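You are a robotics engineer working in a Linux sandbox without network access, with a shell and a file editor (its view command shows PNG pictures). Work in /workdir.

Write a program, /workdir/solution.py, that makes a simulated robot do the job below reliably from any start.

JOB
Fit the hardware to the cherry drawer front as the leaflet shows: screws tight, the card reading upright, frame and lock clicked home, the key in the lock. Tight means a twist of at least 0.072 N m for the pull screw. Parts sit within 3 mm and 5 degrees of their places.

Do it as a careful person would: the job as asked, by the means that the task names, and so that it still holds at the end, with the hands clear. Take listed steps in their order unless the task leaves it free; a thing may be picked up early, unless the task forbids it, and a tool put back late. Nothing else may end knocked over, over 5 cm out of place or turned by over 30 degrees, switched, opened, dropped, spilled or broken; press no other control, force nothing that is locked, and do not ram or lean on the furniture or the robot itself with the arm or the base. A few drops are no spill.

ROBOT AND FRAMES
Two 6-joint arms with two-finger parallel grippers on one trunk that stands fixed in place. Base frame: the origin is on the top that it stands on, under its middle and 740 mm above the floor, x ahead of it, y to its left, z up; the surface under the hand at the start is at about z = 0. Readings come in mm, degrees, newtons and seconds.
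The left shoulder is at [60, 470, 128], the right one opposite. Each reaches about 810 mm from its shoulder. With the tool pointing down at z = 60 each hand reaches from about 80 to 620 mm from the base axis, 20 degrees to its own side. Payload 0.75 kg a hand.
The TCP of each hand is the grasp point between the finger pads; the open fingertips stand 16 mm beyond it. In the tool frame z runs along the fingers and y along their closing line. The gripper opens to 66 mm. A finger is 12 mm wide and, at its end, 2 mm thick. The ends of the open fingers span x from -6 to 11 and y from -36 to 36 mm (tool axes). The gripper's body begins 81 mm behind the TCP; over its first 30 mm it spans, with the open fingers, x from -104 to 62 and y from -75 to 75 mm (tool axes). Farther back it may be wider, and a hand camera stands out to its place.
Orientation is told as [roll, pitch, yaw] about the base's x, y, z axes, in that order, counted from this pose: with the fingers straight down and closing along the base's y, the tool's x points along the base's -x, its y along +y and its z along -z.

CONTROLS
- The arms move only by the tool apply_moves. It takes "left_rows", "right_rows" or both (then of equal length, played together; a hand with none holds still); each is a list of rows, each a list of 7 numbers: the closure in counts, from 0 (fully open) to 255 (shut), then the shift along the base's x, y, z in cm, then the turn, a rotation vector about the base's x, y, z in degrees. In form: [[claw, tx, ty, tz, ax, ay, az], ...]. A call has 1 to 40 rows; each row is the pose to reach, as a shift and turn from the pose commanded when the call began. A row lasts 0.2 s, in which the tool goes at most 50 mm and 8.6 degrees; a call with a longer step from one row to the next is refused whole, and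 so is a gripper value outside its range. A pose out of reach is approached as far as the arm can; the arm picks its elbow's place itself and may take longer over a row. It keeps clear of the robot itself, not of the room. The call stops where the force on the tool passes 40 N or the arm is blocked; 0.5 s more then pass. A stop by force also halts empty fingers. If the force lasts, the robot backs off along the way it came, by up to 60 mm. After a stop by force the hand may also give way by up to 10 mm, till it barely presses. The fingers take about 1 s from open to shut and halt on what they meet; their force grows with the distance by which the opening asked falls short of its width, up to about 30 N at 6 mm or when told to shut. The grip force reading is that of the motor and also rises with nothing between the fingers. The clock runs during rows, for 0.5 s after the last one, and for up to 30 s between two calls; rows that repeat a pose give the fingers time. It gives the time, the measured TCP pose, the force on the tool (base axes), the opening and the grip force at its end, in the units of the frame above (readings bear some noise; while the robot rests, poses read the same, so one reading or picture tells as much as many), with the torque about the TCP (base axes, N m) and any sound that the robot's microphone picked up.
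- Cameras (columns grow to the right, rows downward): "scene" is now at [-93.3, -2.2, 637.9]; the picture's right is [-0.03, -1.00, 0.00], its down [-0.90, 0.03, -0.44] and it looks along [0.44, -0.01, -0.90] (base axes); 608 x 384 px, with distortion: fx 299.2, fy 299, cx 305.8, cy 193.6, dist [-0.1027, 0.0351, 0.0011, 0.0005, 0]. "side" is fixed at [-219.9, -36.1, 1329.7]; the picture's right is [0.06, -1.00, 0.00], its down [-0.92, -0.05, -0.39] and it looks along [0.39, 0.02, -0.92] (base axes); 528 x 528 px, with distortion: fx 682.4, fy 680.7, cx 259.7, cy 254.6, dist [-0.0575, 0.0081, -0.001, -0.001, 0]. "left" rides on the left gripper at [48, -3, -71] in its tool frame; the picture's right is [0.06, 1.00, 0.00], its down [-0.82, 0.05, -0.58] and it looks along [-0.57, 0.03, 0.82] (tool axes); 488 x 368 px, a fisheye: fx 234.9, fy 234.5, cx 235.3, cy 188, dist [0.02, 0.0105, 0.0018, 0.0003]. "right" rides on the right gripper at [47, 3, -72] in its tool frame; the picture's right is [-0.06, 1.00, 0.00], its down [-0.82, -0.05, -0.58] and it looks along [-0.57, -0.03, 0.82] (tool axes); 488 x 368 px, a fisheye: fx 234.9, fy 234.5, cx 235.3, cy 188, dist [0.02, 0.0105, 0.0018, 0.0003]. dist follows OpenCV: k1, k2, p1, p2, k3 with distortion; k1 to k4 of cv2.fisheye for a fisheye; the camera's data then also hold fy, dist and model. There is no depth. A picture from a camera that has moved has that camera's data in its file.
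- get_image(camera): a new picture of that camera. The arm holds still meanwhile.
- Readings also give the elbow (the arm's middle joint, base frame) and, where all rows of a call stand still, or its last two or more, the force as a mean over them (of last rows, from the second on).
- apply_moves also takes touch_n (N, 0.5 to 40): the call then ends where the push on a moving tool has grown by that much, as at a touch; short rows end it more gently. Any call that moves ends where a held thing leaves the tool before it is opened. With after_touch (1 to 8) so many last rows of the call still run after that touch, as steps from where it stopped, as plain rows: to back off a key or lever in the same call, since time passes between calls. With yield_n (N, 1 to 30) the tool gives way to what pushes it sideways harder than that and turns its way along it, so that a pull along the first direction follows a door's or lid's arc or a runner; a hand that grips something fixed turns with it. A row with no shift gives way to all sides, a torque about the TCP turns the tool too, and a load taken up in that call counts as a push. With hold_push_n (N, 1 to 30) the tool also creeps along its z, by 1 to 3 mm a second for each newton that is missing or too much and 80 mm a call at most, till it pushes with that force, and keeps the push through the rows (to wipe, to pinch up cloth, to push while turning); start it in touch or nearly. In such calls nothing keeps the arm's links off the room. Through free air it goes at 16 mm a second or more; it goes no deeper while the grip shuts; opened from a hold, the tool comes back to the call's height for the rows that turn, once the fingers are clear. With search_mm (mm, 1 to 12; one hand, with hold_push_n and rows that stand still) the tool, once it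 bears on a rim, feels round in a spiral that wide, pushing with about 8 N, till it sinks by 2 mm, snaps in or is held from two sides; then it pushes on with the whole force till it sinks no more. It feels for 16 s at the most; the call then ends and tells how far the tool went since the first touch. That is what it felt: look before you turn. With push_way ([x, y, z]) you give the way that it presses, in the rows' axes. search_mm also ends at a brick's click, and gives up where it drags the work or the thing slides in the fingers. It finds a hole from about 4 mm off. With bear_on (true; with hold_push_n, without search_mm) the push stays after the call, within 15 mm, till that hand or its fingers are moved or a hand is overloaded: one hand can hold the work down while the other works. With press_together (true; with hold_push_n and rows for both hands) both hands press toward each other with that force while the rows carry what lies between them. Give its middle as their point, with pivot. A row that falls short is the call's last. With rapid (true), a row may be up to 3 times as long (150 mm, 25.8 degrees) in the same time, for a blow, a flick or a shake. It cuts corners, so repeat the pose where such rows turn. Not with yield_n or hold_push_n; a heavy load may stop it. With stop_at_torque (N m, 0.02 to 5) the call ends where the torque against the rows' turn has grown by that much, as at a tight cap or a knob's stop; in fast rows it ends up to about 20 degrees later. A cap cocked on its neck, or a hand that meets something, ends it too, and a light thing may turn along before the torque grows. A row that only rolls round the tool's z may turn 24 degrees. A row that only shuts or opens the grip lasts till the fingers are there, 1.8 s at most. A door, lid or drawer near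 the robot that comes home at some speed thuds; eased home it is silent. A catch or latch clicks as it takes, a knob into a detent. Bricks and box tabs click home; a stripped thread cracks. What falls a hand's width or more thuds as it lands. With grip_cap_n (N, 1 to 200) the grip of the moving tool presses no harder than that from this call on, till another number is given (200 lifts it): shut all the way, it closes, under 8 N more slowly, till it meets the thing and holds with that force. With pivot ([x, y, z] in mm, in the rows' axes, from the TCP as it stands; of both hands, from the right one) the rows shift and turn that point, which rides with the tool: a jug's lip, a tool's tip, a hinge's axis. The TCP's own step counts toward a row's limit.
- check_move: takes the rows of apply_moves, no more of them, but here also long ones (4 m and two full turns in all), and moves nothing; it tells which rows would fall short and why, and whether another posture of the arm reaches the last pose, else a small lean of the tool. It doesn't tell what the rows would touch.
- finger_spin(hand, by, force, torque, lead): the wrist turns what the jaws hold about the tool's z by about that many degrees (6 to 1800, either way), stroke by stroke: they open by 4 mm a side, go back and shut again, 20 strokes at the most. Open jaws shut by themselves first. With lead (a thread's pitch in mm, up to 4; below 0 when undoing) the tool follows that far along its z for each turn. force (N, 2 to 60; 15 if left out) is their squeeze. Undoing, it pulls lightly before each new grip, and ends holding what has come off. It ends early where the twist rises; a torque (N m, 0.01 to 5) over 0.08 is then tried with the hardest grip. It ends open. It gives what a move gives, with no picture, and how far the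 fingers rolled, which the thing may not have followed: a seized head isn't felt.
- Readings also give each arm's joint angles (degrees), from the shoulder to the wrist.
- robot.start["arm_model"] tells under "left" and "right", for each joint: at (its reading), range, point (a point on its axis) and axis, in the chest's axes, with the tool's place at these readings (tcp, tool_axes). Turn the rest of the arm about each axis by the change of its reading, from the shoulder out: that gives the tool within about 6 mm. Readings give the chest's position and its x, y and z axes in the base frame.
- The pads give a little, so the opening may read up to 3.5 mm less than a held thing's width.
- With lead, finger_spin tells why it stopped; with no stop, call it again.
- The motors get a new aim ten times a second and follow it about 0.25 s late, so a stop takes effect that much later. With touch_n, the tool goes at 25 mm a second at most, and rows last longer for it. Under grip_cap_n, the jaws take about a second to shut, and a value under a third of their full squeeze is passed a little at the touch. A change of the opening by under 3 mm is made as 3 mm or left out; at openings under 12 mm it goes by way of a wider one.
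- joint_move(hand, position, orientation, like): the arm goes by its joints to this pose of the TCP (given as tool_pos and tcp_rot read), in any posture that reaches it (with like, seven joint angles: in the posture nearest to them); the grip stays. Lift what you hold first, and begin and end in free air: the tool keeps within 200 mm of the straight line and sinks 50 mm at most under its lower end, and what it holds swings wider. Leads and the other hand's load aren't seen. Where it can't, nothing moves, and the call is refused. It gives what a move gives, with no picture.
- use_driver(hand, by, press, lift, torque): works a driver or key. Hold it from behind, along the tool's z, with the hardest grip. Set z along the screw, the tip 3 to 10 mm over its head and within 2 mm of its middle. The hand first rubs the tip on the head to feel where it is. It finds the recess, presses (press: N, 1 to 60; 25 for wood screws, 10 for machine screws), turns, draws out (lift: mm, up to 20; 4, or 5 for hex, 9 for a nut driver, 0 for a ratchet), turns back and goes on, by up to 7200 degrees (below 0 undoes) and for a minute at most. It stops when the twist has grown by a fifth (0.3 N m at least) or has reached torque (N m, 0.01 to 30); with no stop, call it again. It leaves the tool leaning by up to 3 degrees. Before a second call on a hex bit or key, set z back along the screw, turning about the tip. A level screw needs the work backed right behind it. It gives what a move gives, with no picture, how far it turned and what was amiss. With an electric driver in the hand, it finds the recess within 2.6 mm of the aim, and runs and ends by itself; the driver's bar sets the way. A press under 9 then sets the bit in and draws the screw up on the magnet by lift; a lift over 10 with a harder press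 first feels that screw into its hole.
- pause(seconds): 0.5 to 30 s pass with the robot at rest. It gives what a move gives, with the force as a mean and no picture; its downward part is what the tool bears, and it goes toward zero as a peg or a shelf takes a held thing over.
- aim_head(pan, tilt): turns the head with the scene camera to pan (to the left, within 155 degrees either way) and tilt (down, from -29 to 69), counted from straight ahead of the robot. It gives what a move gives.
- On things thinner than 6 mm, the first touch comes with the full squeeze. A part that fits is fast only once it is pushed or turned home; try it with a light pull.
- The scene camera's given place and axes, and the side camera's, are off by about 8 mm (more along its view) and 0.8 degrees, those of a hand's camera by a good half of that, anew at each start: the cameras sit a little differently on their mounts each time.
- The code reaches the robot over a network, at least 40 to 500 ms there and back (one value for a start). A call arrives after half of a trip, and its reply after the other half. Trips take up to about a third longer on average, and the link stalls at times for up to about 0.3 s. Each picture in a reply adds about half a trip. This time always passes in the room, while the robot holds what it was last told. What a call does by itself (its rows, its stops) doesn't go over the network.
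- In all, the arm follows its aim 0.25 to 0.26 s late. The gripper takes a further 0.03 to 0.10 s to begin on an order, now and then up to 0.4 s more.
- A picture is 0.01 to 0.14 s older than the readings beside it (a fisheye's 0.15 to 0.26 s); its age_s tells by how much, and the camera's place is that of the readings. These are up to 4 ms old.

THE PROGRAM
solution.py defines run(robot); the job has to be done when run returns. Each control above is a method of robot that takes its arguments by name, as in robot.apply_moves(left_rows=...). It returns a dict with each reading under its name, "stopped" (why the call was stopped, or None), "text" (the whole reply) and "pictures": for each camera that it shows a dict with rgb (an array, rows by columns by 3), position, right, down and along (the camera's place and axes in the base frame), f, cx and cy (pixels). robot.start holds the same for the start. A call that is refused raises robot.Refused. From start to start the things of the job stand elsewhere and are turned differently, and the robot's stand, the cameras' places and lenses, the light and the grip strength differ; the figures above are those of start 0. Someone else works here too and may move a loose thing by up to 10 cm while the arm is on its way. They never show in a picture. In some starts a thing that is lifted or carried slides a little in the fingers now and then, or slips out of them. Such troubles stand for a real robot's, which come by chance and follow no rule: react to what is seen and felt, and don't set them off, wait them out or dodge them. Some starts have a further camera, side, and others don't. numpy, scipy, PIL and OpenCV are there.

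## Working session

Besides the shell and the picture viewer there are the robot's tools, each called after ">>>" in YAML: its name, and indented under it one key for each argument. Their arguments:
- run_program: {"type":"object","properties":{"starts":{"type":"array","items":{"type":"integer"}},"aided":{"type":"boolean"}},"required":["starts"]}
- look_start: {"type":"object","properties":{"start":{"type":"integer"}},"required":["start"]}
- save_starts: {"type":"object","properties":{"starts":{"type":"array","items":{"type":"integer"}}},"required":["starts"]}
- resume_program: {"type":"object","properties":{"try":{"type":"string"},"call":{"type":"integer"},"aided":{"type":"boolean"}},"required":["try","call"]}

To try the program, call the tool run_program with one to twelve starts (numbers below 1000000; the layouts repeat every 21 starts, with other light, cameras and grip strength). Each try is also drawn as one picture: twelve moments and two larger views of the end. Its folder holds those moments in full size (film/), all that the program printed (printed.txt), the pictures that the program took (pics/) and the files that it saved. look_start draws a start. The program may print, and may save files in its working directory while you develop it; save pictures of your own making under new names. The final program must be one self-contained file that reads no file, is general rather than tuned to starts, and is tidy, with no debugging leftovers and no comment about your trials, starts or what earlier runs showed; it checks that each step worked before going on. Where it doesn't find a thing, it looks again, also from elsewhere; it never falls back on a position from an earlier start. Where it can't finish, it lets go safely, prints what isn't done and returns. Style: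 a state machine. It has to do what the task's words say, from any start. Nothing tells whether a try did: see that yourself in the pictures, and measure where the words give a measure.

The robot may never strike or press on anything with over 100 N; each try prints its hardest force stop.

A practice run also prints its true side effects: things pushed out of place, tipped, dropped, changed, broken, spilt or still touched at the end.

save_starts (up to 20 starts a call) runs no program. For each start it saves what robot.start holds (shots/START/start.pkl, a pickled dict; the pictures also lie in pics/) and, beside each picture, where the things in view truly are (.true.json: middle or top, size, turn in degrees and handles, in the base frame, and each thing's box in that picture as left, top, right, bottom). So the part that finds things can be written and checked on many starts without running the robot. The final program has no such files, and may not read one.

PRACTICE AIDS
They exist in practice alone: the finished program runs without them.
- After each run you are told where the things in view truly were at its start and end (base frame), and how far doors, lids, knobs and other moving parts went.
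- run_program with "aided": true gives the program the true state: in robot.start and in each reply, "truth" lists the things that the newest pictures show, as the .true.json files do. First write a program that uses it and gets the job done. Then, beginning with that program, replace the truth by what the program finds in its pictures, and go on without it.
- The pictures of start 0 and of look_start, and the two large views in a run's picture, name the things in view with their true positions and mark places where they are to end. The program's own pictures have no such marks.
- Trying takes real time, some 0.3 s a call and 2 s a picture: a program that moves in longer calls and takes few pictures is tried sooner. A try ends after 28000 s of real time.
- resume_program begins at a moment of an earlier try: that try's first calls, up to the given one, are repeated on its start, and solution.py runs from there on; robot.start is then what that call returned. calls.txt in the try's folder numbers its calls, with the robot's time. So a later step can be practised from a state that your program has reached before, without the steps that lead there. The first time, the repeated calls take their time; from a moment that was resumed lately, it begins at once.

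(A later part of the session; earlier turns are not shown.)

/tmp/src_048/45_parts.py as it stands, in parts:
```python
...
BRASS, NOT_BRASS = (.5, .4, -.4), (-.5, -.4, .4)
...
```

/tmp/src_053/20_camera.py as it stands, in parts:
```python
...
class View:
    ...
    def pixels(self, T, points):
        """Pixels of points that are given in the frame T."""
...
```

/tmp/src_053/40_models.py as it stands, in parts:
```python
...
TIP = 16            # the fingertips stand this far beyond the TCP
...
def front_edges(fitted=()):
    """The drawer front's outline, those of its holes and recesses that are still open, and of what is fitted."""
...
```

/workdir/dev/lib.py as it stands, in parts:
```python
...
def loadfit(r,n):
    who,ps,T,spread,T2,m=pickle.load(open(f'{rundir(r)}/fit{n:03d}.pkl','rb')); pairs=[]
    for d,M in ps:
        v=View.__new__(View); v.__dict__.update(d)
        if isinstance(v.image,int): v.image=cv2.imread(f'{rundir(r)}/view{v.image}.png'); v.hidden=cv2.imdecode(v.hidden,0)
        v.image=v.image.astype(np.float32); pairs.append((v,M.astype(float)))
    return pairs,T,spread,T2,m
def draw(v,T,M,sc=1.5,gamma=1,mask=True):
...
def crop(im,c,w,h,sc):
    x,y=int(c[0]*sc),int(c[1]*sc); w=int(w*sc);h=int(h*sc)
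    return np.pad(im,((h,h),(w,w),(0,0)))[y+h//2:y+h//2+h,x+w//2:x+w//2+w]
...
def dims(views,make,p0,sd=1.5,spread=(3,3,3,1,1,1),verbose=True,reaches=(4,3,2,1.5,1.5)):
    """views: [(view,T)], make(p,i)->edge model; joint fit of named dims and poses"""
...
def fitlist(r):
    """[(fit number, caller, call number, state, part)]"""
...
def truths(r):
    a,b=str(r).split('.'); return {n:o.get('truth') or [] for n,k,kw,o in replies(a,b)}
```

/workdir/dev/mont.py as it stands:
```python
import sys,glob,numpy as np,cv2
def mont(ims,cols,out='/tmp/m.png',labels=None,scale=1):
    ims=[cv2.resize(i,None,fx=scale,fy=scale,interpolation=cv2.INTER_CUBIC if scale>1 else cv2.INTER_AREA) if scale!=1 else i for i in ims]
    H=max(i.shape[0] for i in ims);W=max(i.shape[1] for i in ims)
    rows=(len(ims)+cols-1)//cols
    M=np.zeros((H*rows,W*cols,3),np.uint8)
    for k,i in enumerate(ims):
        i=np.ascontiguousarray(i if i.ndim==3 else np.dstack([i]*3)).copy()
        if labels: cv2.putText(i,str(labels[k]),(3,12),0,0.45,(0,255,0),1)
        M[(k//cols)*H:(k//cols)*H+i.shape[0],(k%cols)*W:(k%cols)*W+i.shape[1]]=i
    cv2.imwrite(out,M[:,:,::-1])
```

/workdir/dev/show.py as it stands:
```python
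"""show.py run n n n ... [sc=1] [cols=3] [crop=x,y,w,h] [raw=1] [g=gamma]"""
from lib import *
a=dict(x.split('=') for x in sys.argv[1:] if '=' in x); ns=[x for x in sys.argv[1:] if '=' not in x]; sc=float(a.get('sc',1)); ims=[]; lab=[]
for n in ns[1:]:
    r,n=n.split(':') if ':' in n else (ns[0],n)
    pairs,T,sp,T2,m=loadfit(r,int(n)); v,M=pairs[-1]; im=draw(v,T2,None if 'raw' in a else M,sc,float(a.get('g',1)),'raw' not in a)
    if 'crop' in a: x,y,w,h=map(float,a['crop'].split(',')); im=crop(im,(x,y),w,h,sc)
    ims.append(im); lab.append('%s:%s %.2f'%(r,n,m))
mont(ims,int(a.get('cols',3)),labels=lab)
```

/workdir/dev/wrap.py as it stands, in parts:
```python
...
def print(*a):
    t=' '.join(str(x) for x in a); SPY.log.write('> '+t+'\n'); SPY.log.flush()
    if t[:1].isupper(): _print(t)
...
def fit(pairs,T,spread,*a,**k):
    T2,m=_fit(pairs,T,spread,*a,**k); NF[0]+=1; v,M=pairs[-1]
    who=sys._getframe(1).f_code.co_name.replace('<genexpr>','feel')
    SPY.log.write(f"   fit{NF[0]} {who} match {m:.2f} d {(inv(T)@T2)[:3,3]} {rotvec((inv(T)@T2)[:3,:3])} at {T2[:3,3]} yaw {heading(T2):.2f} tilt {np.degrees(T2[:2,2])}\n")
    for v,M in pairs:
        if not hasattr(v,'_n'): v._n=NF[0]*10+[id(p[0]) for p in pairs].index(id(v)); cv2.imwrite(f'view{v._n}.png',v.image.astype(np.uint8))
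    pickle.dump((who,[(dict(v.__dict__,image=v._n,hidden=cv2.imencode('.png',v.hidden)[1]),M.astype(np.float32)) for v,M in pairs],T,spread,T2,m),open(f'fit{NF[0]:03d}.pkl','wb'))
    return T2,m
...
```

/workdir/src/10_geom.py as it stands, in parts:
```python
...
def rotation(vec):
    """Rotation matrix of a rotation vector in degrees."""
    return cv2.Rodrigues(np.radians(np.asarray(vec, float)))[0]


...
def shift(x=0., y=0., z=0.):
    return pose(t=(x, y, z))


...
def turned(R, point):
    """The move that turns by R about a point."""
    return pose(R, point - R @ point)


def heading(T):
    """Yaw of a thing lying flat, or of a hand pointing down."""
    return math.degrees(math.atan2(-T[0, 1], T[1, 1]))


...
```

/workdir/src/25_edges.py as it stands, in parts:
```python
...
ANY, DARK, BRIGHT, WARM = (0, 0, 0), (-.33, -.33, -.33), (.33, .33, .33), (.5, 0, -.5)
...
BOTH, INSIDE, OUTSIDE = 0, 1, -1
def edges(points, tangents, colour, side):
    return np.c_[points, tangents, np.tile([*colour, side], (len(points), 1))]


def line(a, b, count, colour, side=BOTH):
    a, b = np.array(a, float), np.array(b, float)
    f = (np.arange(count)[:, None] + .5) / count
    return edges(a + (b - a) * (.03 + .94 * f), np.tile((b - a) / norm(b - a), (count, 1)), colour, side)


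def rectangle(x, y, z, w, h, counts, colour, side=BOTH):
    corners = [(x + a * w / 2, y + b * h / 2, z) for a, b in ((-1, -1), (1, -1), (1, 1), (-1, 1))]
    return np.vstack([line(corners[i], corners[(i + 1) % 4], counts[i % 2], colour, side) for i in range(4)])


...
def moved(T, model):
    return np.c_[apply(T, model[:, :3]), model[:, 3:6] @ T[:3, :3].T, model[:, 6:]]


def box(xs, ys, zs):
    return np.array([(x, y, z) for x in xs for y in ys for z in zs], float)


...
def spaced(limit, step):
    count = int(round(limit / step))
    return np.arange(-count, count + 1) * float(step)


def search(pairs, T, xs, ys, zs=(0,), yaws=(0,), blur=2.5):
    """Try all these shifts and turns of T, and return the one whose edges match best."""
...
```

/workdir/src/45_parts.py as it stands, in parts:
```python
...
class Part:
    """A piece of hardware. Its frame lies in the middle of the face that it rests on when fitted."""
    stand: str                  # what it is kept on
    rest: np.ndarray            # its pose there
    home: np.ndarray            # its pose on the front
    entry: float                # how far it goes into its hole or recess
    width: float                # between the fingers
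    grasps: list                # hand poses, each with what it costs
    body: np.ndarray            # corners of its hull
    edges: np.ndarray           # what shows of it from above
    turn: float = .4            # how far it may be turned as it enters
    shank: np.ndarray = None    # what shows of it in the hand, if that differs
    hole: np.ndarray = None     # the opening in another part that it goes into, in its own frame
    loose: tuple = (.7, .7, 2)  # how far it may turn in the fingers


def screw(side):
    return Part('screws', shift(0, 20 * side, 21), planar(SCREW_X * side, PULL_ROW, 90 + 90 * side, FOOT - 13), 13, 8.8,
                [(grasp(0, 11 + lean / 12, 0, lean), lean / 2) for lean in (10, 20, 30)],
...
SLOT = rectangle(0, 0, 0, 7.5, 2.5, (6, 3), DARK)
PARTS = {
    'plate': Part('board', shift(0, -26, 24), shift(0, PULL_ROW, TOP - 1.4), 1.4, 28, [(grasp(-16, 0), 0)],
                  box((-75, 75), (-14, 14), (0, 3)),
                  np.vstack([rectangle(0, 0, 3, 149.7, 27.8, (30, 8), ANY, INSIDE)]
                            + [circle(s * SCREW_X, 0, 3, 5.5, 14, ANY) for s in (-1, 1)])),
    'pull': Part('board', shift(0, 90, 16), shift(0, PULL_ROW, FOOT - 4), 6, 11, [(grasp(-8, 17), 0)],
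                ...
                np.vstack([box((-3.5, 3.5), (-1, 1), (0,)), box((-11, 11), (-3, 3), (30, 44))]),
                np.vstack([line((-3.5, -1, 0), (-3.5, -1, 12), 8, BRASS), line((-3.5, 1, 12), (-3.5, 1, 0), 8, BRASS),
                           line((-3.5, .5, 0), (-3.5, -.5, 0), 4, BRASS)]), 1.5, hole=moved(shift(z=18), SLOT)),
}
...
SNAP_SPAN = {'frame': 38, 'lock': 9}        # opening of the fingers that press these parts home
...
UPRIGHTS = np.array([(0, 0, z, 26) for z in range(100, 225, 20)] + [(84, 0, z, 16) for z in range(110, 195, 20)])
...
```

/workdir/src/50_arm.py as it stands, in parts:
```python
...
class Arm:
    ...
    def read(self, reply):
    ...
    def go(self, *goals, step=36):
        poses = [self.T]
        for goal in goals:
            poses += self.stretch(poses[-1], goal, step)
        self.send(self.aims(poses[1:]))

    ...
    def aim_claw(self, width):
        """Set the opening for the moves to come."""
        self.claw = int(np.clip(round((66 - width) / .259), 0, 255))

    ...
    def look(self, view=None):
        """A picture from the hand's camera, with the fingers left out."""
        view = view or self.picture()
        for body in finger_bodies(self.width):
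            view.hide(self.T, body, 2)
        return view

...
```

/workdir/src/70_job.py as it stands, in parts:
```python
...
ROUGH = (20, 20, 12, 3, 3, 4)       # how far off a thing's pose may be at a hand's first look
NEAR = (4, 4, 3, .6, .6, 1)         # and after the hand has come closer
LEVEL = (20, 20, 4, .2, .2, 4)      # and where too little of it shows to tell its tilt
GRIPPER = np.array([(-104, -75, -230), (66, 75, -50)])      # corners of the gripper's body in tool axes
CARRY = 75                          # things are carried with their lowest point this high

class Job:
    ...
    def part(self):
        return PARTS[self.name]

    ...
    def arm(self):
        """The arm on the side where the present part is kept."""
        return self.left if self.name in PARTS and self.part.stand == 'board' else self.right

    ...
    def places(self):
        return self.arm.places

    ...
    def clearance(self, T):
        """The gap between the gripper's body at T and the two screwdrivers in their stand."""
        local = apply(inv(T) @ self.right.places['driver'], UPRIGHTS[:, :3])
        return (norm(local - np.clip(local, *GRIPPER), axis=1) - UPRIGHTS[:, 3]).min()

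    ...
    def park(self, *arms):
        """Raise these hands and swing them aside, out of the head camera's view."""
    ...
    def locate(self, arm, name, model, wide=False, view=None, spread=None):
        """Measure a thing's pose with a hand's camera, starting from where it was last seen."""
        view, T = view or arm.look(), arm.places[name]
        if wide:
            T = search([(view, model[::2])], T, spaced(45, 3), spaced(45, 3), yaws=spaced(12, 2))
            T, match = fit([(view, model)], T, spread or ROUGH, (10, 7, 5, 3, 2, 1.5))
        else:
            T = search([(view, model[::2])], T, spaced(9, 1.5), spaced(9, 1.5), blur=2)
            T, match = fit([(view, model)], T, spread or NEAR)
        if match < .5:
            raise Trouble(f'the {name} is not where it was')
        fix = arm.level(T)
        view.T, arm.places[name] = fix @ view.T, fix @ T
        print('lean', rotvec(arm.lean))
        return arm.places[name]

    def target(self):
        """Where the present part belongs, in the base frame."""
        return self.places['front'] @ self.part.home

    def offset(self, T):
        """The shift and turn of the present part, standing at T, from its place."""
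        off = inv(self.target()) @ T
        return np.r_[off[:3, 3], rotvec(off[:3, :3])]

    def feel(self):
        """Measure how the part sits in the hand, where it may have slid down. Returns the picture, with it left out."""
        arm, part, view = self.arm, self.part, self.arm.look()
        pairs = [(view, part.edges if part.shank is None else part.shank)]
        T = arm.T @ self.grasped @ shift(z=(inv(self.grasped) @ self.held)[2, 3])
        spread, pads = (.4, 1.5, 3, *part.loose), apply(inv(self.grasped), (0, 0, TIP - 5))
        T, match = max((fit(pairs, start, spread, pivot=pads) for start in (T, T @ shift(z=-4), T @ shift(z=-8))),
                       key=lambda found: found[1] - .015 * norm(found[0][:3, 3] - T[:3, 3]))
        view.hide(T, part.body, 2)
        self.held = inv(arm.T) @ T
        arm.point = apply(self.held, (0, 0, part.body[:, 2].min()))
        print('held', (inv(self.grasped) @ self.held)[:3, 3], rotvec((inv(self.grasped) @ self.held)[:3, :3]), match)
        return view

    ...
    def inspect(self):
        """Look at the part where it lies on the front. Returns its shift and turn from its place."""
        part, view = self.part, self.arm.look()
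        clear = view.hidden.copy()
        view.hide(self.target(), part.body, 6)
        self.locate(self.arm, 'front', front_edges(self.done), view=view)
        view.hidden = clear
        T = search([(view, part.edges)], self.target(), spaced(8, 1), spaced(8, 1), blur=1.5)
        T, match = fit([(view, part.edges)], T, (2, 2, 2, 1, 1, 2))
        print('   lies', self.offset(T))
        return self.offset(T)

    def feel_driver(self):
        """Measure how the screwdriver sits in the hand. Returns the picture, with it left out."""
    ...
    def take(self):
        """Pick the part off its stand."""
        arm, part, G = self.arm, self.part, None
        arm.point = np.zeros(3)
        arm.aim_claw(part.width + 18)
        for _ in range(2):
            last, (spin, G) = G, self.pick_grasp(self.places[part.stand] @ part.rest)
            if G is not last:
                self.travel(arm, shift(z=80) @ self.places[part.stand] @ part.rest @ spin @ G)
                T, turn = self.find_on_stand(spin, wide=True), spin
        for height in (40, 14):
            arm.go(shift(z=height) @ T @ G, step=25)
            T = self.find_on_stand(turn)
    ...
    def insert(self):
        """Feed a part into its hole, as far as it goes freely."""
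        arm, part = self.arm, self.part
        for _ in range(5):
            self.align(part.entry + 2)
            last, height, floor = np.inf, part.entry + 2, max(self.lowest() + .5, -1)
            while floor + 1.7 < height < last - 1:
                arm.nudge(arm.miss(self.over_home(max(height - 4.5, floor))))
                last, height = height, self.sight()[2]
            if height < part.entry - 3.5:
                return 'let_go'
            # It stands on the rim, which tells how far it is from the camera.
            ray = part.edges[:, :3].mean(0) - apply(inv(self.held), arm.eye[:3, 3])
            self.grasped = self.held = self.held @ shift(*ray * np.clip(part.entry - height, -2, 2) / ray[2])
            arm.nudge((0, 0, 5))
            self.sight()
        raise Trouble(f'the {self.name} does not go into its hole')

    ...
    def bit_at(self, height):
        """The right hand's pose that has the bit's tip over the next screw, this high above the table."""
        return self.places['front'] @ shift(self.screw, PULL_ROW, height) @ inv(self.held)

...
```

View /tmp/m.png

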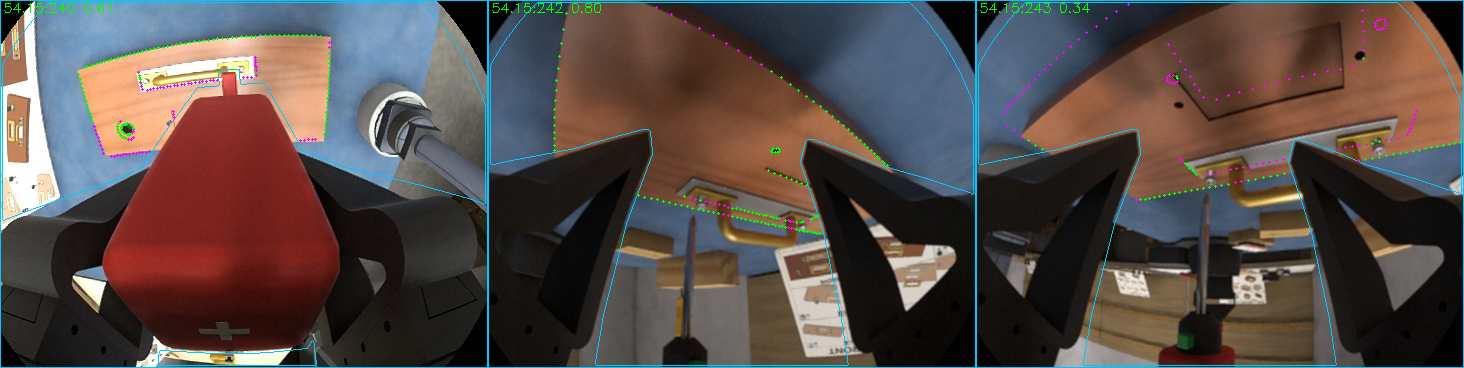

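```bash
cd /workdir && cat > dev/ms.py <<'E'
"""ms.py run : match statistics by caller/state/part"""
import sys,glob,re,collections,numpy as np
S=collections.defaultdict(list)
for r in sys.argv[1].split(','):
 for d in sorted(glob.glob(f'/workdir/runs/{int(r):03d}_start*')):
  for l in open(d+'/log.txt'):
    m=re.match(r'=== (\S+) (.*) after',l)
    if m: st,pt=m[1],m[2]
    m=re.match(r'   fit(\d+) (\S+) match (\S+)',l)
    if m and re.search(sys.argv[2],f'{m[2]} {st} {pt}'): S[m[2],st,pt.split()[-1]].append((float(m[3]),f"{r}.{d.split('start')[1]}:{m[1]}"))
for k,v in S.items():
    v.sort(); print(*k,len(v),'med %.2f'%np.median([a for a,_ in v]),' '.join(f'{a:.2f}@{b}' for a,b in v[:int(sys.argv[3]) if len(sys.argv)>3 else 2]))
E
python3 dev/ms.py 54 '^locate'
```

```text
locate turn_front None 12 med 0.92 0.87@54.15:3 0.89@54.4:3
locate take plate 24 med 0.87 0.81@54.2:11 0.84@54.4:11
locate carry plate 12 med 1.00 0.95@54.15:22 0.96@54.2:22
locate lay plate 31 med 0.99 0.88@54.9:54 0.92@54.9:42
locate check plate 6 med 1.00 0.99@54.15:39 1.00@54.0:43
locate take pull 24 med 0.94 0.88@54.1:47 0.89@54.15:45
locate carry pull 12 med 1.00 0.99@54.4:66 1.00@54.0:62
locate insert pull 50 med 1.00 1.00@54.0:102 1.00@54.0:106
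locate check pull 6 med 1.00 0.99@54.1:87 1.00@54.0:115
locate take screw 48 med 0.85 0.74@54.9:113 0.75@54.2:137
locate carry screw 24 med 0.94 0.85@54.1:111 0.86@54.15:187
locate insert screw 92 med 0.93 0.80@54.0:174 0.81@54.0:189
locate check screw 12 med 0.96 0.88@54.15:229 0.91@54.1:153
locate fetch_driver tightening 30 med 0.77 0.65@54.15:231 0.70@54.0:268
locate aim_bit tightening 52 med 0.84 0.34@54.15:243 0.61@54.15:240
locate drive tightening 48 med 0.85 0.80@54.1:288 0.81@54.1:284
locate return_driver tightening 16 med 0.84 0.77@54.4:250 0.79@54.4:254
locate take card 18 med 0.92 0.81@54.2:306 0.86@54.2:304
locate carry card 8 med 0.82 0.71@54.4:276 0.78@54.4:272
locate lay card 29 med 0.93 0.76@54.2:337 0.79@54.0:350
locate check card 4 med 0.89 0.82@54.2:338 0.87@54.4:329
locate take frame 16 med 0.97 0.87@54.4:337 0.89@54.2:346
locate carry frame 6 med 0.90 0.79@54.2:357 0.84@54.4:348
locate insert frame 15 med 0.88 0.87@54.4:356 0.87@54.4:364
locate press frame 6 med 0.91 0.89@54.2:384 0.89@54.4:379
locate take ring 16 med 0.97 0.90@54.2:388 0.94@54.0:412
locate carry ring 8 med 0.98 0.94@54.2:405 0.95@54.0:429
locate lay ring 19 med 1.00 1.00@54.0:437 1.00@54.0:441
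locate check ring 4 med 1.00 1.00@54.0:450 1.00@54.2:438
locate take lock 16 med 0.91 0.83@54.9:394 0.87@54.9:396
locate carry lock 8 med 0.97 0.90@54.2:461 0.95@54.4:440
locate insert lock 25 med 0.96 0.92@54.4:444 0.92@54.4:448
locate press lock 8 med 1.00 0.96@54.4:463 0.98@54.0:502
locate check lock 4 med 1.00 1.00@54.0:506 1.00@54.2:494
locate take key 16 med 0.97 0.84@54.9:448 0.90@54.9:447
locate carry key 8 med 0.87 0.83@54.4:485 0.84@54.9:464
locate insert key 47 med 0.83 0.67@54.9:499 0.68@54.2:554
locate check key 4 med 0.87 0.79@54.0:558 0.87@54.2:571
locate check frame 2 med 0.97 0.97@54.4:381 0.98@54.2:386
```

```bash
cd /workdir && cat > dev/t1.py <<'E'
from lib import *
rng=np.random.default_rng(0)
def find(view,model,T,leans,good,spread=ROUGH):
    best=(T,0.); n=0
    for lean in leans:
        start=turned(rotation((*lean,0)),view.T[:3,3])@T
        start=search([(view,model[::2])],start,spaced(45,3),spaced(45,3),yaws=spaced(12,2)); n+=1
        f=fit([(view,model)],start,spread,(10,7,5,3,2,1.5))
        if f[1]>best[1]: best=f
        if best[1]>good: break
    return (*best,n)
L9=[(0,0),(3,0),(-3,0),(0,3),(0,-3),(3,3),(-3,-3),(3,-3),(-3,3)]
for r,n in [('54.15',240),('54.15',242),('54.15',243)]:
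    pairs,T,sp,T2,m=loadfit(r,n); v,M=pairs[0]
    for l in L9:
        t=time.time(); T3,m3,k=find(v,M,T,[l],2); print(r,n,l,'%.2f'%m3,T3[:3,3],'%.1f'%heading(T3),np.degrees(T3[:2,2]),'%.1fs'%(time.time()-t))
tr=truths('54.15')
for n in sorted(tr)[::-1]:
    x=[t for t in tr[n] if 'front' in t['name']]
    if x: print(n,x[0]); break
E
cd dev && python3 t1.py
```

```text
54.15 240 (0, 0) 0.93 [261.5  -30.46   2.86] 2.2 [2.97 2.45] 0.2s
54.15 240 (3, 0) 0.93 [261.5  -30.45   2.85] 2.2 [2.97 2.41] 0.2s
54.15 240 (-3, 0) 0.93 [261.5  -30.46   2.86] 2.2 [2.97 2.47] 0.2s
54.15 240 (0, 3) 0.93 [261.51 -30.46   2.85] 2.2 [2.98 2.43] 0.2s
54.15 240 (0, -3) 0.93 [261.49 -30.46   2.85] 2.2 [2.96 2.44] 0.2s
54.15 240 (3, 3) 0.93 [261.5  -30.45   2.86] 2.2 [2.99 2.41] 0.2s
54.15 240 (-3, -3) 0.93 [261.49 -30.46   2.86] 2.2 [2.96 2.49] 0.2s
54.15 240 (3, -3) 0.93 [261.49 -30.45   2.84] 2.2 [2.96 2.43] 0.2s
54.15 240 (-3, 3) 0.93 [261.51 -30.45   2.87] 2.2 [2.98 2.48] 0.2s
54.15 242 (0, 0) 0.81 [266.43 -30.75  -1.08] 4.2 [2.35 2.3 ] 0.2s
54.15 242 (3, 0) 0.38 [267.54 -79.78 -10.9 ] 10.5 [ 1.11 -7.25] 0.2s
54.15 242 (-3, 0) 0.81 [266.43 -30.74  -1.08] 4.2 [2.35 2.3 ] 0.2s
54.15 242 (0, 3) 0.49 [260.43 -63.92 -18.28] 5.6 [1.47 5.71] 0.2s
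54.15 242 (0, -3) 0.80 [266.43 -30.73  -1.08] 4.2 [2.34 2.3 ] 0.2s
54.15 242 (3, 3) 0.43 [264.45 -88.93 -15.62] 0.7 [ 3.91 -6.05] 0.2s
54.15 242 (-3, -3) 0.32 [265.45 -28.82   5.22] 5.1 [-1.86  2.59] 0.2s
54.15 242 (3, -3) 0.40 [254.79 -42.88  -7.47] 14.2 [-2.78  3.58] 0.2s
54.15 242 (-3, 3) 0.80 [266.43 -30.75  -1.09] 4.2 [2.36 2.3 ] 0.2s
54.15 243 (0, 0) 0.34 [278.93   0.99  -1.62] 4.3 [-0.09 -0.01] 0.2s
54.15 243 (3, 0) 0.85 [272.75 -16.09  -7.46] 5.8 [-0.53 -3.47] 0.2s
54.15 243 (-3, 0) 0.40 [287.88  33.61  10.45] 6.5 [-2.16  6.14] 0.2s
54.15 243 (0, 3) 0.30 [284.58   4.41  -3.68] -1.2 [3.33 3.71] 0.2s
54.15 243 (0, -3) 0.30 [280.05  -5.61   5.61] 10.4 [-3.58 -0.55] 0.2s
54.15 243 (3, 3) 0.85 [272.77 -16.11  -7.49] 5.8 [-0.54 -3.46] 0.2s
54.15 243 (-3, -3) 0.36 [269.65  24.56   4.16] 7.7 [-3.4   7.96] 0.2s
54.15 243 (3, -3) 0.85 [272.76 -16.09  -7.46] 5.8 [-0.53 -3.48] 0.2s
54.15 243 (-3, 3) 0.41 [263.86  17.78   0.23] 0.7 [2.11 8.64] 0.2s
240 {'name': 'cherry drawer front', 'centre': [275.0, -14.0, 10.0], 'size': [340.0, 144.0, 19.0], 'yaw': 4.0, 'tilt': 0, 'foot_top_z': [0.0, 19.0]}
```

```bash
cd /workdir && for s in 0 1 2 4 9 15; do echo "## $s"; grep -E "^===|lies|snap|click" runs/054_start$s/log.txt | awk '/^===/{st=$2" "$3" "$4; next} /lies/{sub(/> +lies/,""); print st, $0; next} {print st, $1, "HEARD", $NF}' | sed -E 's/ after//; s/ +/ /g; s/(\.[0-9])[0-9]/\1/g' | cut -c1-70 | paste -sd'|' ; done
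```

```text
## 0
check plate [ 0.2 0.0 0.4 -0.0 -0.4 0.2]|check pull [-0.2 0.1 -3.0 0.0 -0.3 0.5]|check near screw [-0.4 -0.4 -0.0 -0.1 0.0 -0. ]|check far screw [-0.1 0.1 -0.8 -0.0 0.1 -0. ]|drive tightening 284 HEARD click']|drive tightening 314 HEARD click']|check card [-0.0 -0.0 0.2 -0.1 -0.3 -0.1]|insert frame 431 HEARD snap']|press frame [ 0.4 -0.0 0.0 0.3 -0.2 0.3 ]|press frame [ 0.1 -0.1 0.1 0.1 -0.3 0.3]|press frame > HEARD home|check ring [ 0.9 -0.3 -0.4 0.0 -0.1 0. ]|press lock [ 0.7 -0.4 -0.2 -0.0 0.2 -0.1]|press lock [ 0.4 -0.3 0.3 -0.0 0.1 -0.7]|press lock 540 HEARD snap']|check lock [ 0.3 -0.2 0.0 0.0 0.2 -0.4]|check key [-3. -4. 0. -0. 0. -0.]
## 1
check plate [-0.1 -0.3 0.5 -0.0 -0.2 -0.1]|check pull [ 0.1 -0.2 2.5 -0.5 -2.2 -0.5]|check near screw [-1.1 -0.3 0.8 0.0 -0.2 -0. ]|check far screw [-0.4 0.2 -0.5 -0.0 0.0 0. ]|drive tightening 256 HEARD click']|drive tightening 283 HEARD click']
## 2
check plate [-0.0 -0.3 0.5 -0.3 -0.4 0.0]|check pull [ 0.6 -0.3 3.3 0.2 -2.1 -0.2]|check near screw [-0.7 -0.2 0.2 -0.0 -0.1 -0. ]|check far screw [-0.2 0.2 -1.5 -0.0 0.1 0. ]|drive tightening 256 HEARD click']|drive tightening 285 HEARD click']|check card [-0.1 0.1 0.7 0.1 -0.1 -0.2]|press frame [ 0.6 -0.5 1.6 0.1 -0.1 -0.0]|press frame [ 0.4 -0.4 1.6 0.2 -0.3 0. ]|press frame 399 HEARD snap']|check frame [ 0.0 -0.1 0.3 -0.1 -0.1 0.0]|check ring [ 0.3 -0.3 -0.3 -0.0 -0.1 -0. ]|press lock [ 0.0 -0.2 0.3 -0.1 0.2 -0.2 ]|press lock [ 0.4 -0.2 0.0 0.0 0.3 0.2]|press lock 501 HEARD snap']|check lock [ 0.1 -0.1 -0.9 0. 0.3 -0.2]|check key [-4. 2. 0. 0. 0. 0.]
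## 4
check plate [-0.1 0.3 0.7 -0.1 -0.3 0.0]|check pull [ 0.5 0.3 3.1 -0.1 -2.0 0.0]|check near screw [-0.4 -0.2 0.0 -0.0 -0.0 0. ]|check far screw [ 0.1 -0.1 -1.5 0.0 0.2 0. ]|drive tightening 241 HEARD click']|drive tightening 270 HEARD click']|check card [ 0.2 0.2 0.4 -0.0 0.0 -0.3 ]|press frame [ 0.1 -0.1 1.7 0.1 -0.2 0.1]|press frame [ 0.2 -0.1 1.6 -0.0 -0.0 0.2]|press frame 421 HEARD snap']|check frame [-0.2 -0.3 0.4 0.1 -0.2 0.1]|check ring [ 0.3 -0.6 -0.2 -0.1 -0.3 0. ]|press lock [ 0.4 -0.4 -0.1 -0.0 0.2 0.0]|press lock [ 0.4 -0.4 -0.0 -0.0 -0.0 -0.6]|press lock 504 HEARD snap']|check lock [ 0.4 -0.4 -0.6 -0.0 0.1 0.4]|check key [ 8.1 6.1 0. -0.2 -0.0 0.0]
## 9
check plate [ 0.2 -0.5 0.3 -0.3 -0.4 0.0]|check pull [ 1.0 0.2 3.6 -0.2 -1.9 0.2]|check near screw [-0.4 -0.0 0.3 -0.0 0.1 0. ]|check far screw [-0.0 0.0 -0.7 0.1 0.1 0. ]|drive tightening 263 HEARD click']|drive tightening 298 HEARD click']|check card [-0.8 -0.8 0.0 0.1 0.1 -0.4]|check ring [-0.0 0.3 -0.3 0.2 -0.1 0. ]|press lock [ 0.2 -0.0 0.2 0.0 0.2 0.2]|press lock [ 0.0 -0.0 0.7 -0.0 0.1 -0.2]|press lock 486 HEARD snap']|check lock [ 0.0 -0.2 -0.3 -0.0 0.1 1.0]|check key [-2. -8.3 0.0 0.0 -0. 0.0]
## 15
check plate [-0.2 0.1 0.7 -0.3 -0.4 0.0]|check pull [-0.2 0.5 -3.9 0.0 -0.2 -0.1]|check near screw [ 0.1 -0.2 -1.1 -0. 0.1 0. ]|check far screw [-8.0 -0.7 -0.5 0.0 -0.0 0. ]
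```

```bash
cd /workdir && python3 - <<'E'
import sys; sys.path.insert(0,'dev')
from lib import *
for r in ('54.0','54.2','54.1'):
    print(r,[(n,w,st,pt) for n,w,c,st,pt in fitlist(r) if w=='inspect' and pt in('key','pull')])
E
python3 dev/show.py 54.0 559 116 54.2:572 54.1:88 cols=2 sc=1.4
```

```text
54.0 [(116, 'inspect', 'check', 'pull'), (559, 'inspect', 'check', 'key')]
54.2 [(132, 'inspect', 'check', 'pull'), (572, 'inspect', 'check', 'key')]
54.1 [(88, 'inspect', 'check', 'pull')]
```

View /tmp/m.png

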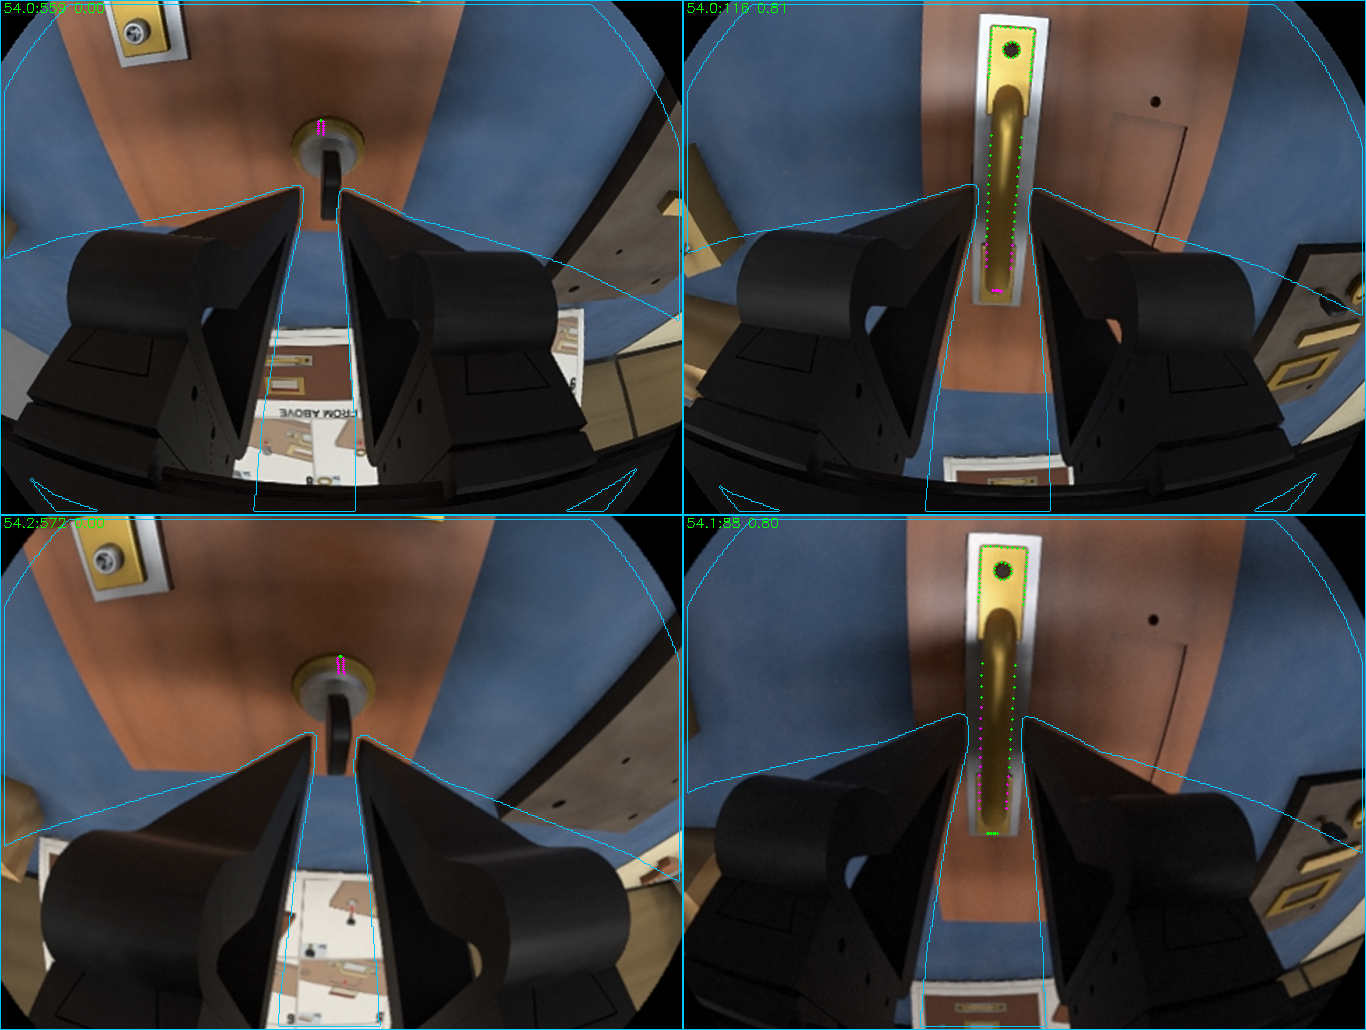

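```bash
cd /workdir && cp -r src /tmp/src_054 && cat > dev/t2.py <<'E'
from lib import *
views=[]
for r in ('54.0','54.2','54.4','54.9'):
    n=[n for n,w,c,st,pt in fitlist(r) if w=='inspect' and pt=='key'][0]
    v=loadfit(r,n)[0][0][0]; F=loadfit(r,n-1)[3]
    T=F@PARTS['key'].home
    views.append((v,T)); print((inv(T)@v.T)[:3,3])
def make(p,i): return np.vstack([rectangle(0,0,p['z1'],p['w'],p['t'],(10,4),DARK,INSIDE),rectangle(0,0,p['z0'],p['w'],p['t'],(10,4),DARK,OUTSIDE)])
P,Ts=dims(views,make,dict(z1=44,z0=22,w=22,t=6),spread=(.3,.3,.3,.5,.5,1),reaches=(8,6,4,3,2,1.5))
ims=[crop(draw(v,T,make(P,0),4,.6,False),v.pixels(T,[(0,0,30)])[0],80,100,4) for (v,_),T in zip(views,Ts)]
mont(ims,4)
E
cd dev && python3 t2.py
```

```text
[-80.07  -6.41 125.54]
[-76.38  -6.91 105.25]
[-68.91  -3.05 125.86]
[-78.42  -3.86 116.48]
{'z1': '42.97±0.44', 'z0': '17.41±0.88', 'w': '19.00±0.93', 't': '5.68±0.17'} med 0.15
```

View /tmp/m.png

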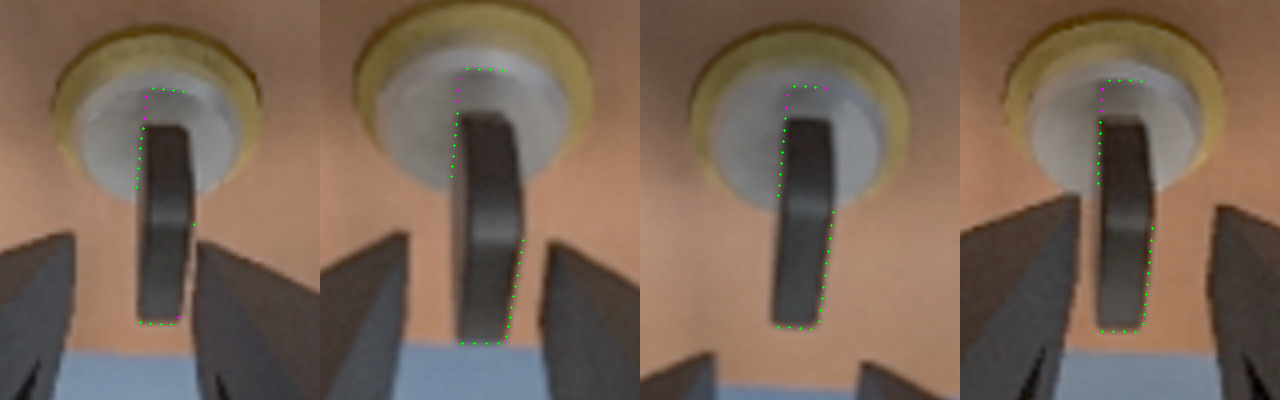

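```bash
cd /workdir && sed -i 's/dict(z1=44,z0=22,w=22,t=6)/dict(z1=43,z0=23.5,w=19,t=5.7)/; s/reaches=(8,6,4,3,2,1.5)/reaches=(3,2,1.5)/' dev/t2.py && (cd dev && python3 t2.py) && python3 - <<'E'
import re
p='/workdir/src/70_job.py'; s=open(p).read()
def rep(a,b,n=1):
    global s
    assert s.count(a)>=1,a
    s=s.replace(a,b) if n==0 else s.replace(a,b,n)
rep('''GRIPPER = np.array([(-104, -75, -230), (66, 75, -50)])      # corners of the gripper's body in tool axes
''','''GRIPPER = np.array([[(-104, -75, -230), (66, 75, -50)],     # corners of the gripper's body in tool axes
                    [(-16, -50, -50), (11, 50, TIP)]])      # and of its fingers
LEANS = sorted(box(spaced(4, 2), spaced(4, 2), (0,)), key=norm)     # how a camera may be tilted from its readings
''')
rep('''        return (norm(local - np.clip(local, *GRIPPER), axis=1) - UPRIGHTS[:, 3]).min()''',
'''        return min((norm(local - np.clip(local, *corners), axis=1) - UPRIGHTS[:, 3]).min() for corners in GRIPPER)''')
rep('''        view, T = view or arm.look(), arm.places[name]
        if wide:
            T = search([(view, model[::2])], T, spaced(45, 3), spaced(45, 3), yaws=spaced(12, 2))
            T, match = fit([(view, model)], T, spread or ROUGH, (10, 7, 5, 3, 2, 1.5))
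        else:
            T = search([(view, model[::2])], T, spaced(9, 1.5), spaced(9, 1.5), blur=2)
            T, match = fit([(view, model)], T, spread or NEAR)
        if match < .5:
''','''        view, last, fits = view or arm.look(), arm.places[name], []
        if not wide:
            T = search([(view, model[::2])], last, spaced(9, 1.5), spaced(9, 1.5), blur=2)
            fits.append(fit([(view, model)], T, spread or NEAR))
        for lean in LEANS[:1] if spread is LEVEL else LEANS:
            if fits and max(match for _, match in fits) > .74:
                break
            T = turned(rotation(lean), view.T[:3, 3]) @ last
            T = search([(view, model[::2])], T, spaced(45, 3), spaced(45, 3), yaws=spaced(12, 2))
            fits.append(fit([(view, model)], T, spread or ROUGH, (10, 7, 5, 3, 2, 1.5)))
        T, match = max(fits, key=lambda found: found[1])
        if match < .55:
''')
rep('''        T = search([(view, part.edges)], self.target(), spaced(8, 1), spaced(8, 1), blur=1.5)
        T, match = fit([(view, part.edges)], T, (2, 2, 2, 1, 1, 2))
        print('   lies', self.offset(T))''','''        starts = self.target(), search([(view, part.edges)], self.target(), spaced(8, 1), spaced(8, 1), blur=1.5)
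        T, match = max((fit([(view, part.edges)], T, (2, 2, 2, .4, .4, 2)) for T in starts), key=lambda found: found[1])
        print('   lies', self.offset(T), match)''')
rep('''        arm.point = np.zeros(3)
        arm.aim_claw(part.width + 18)''','''        arm.point, arm.sounds = np.zeros(3), ''
        arm.aim_claw(part.width + 18)''')
rep('''        return 'press' if self.name in SNAP_SPAN else 'check\'''','''        return 'press' if self.name in SNAP_SPAN and 'snap' not in arm.sounds else 'check\'''')
rep('''        arm.point, arm.sounds = np.array([0, 0, TIP]), \'\'''','''        arm.point = np.array([0, 0, TIP])''')
rep('''front_edges(self.done), True, self.feel_driver(), LEVEL)
        arm.go(self.bit_at(50)''','''front_edges(self.done), True, self.feel_driver())
        arm.go(self.bit_at(50)''')
rep('''        self.park(self.left)
        self.feel_driver()''','''        self.left.go(shift(y=80, z=40) @ self.left.T)
        self.park(self.left)
        self.feel_driver()''')
rep('''        arm.go(shift(z=90) @ arm.T, step=25)''','''        arm.go(shift(z=110) @ arm.T, step=25)''')
open(p,'w').write(s)
E
```

```text
[-80.07  -6.41 125.54]
[-76.38  -6.91 105.25]
[-68.91  -3.05 125.86]
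[-78.42  -3.86 116.48]
{'z1': '43.22±0.42', 'z0': '24.03±0.65', 'w': '17.83±0.72', 't': '5.89±0.11'} med 0.17
```

View /tmp/m.png

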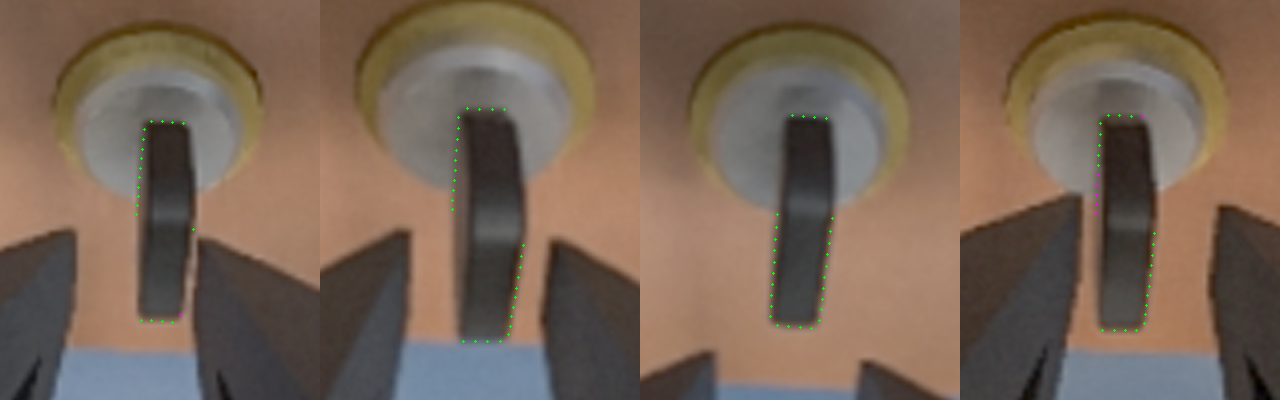

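```bash
cd /workdir && python3 - <<'E'
def edit(p,*pairs):
    s=open(p).read()
    for a,b in pairs:
        assert s.count(a)==1,(s.count(a),a)
        s=s.replace(a,b)
    open(p,'w').write(s)
open('/workdir/dev/ed.py','w').write('''def edit(p,*pairs):
    p='/workdir/'+p; s=open(p).read()
    for a,b in pairs:
        assert s.count(a)==1,(s.count(a),a)
        s=s.replace(a,b)
    open(p,'w').write(s)
''')
edit('src/45_parts.py',('''    loose: tuple = (.7, .7, 2)  # how far it may turn in the fingers
''','''    loose: tuple = (.7, .7, 2)  # how far it may turn in the fingers

    def __post_init__(self):
        self.shank = self.edges if self.shank is None else self.shank
'''),
('''                np.vstack([line((-3.5, -1, 0), (-3.5, -1, 12), 8, BRASS), line((-3.5, 1, 12), (-3.5, 1, 0), 8, BRASS),
                           line((-3.5, .5, 0), (-3.5, -.5, 0), 4, BRASS)]), 1.5, hole=moved(shift(z=18), SLOT)),''',
'''                np.vstack([rectangle(0, 0, 43.2, 17.8, 5.9, (10, 5), DARK, INSIDE),
                           rectangle(0, 0, 24, 17.8, 5.9, (10, 5), DARK, OUTSIDE)]), 1.5,
                np.vstack([line((-3.5, -1, 0), (-3.5, -1, 12), 8, BRASS), line((-3.5, 1, 12), (-3.5, 1, 0), 8, BRASS),
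                           line((-3.5, .5, 0), (-3.5, -.5, 0), 4, BRASS)]), moved(shift(z=18), SLOT)),'''))
edit('src/70_job.py',("pairs = [(view, part.edges if part.shank is None else part.shank)]","pairs = [(view, part.shank)]"),
("ray = part.edges[:, :3].mean(0)","ray = part.shank[:, :3].mean(0)"))
E
python3 build.py
```

```text
(no output)
```

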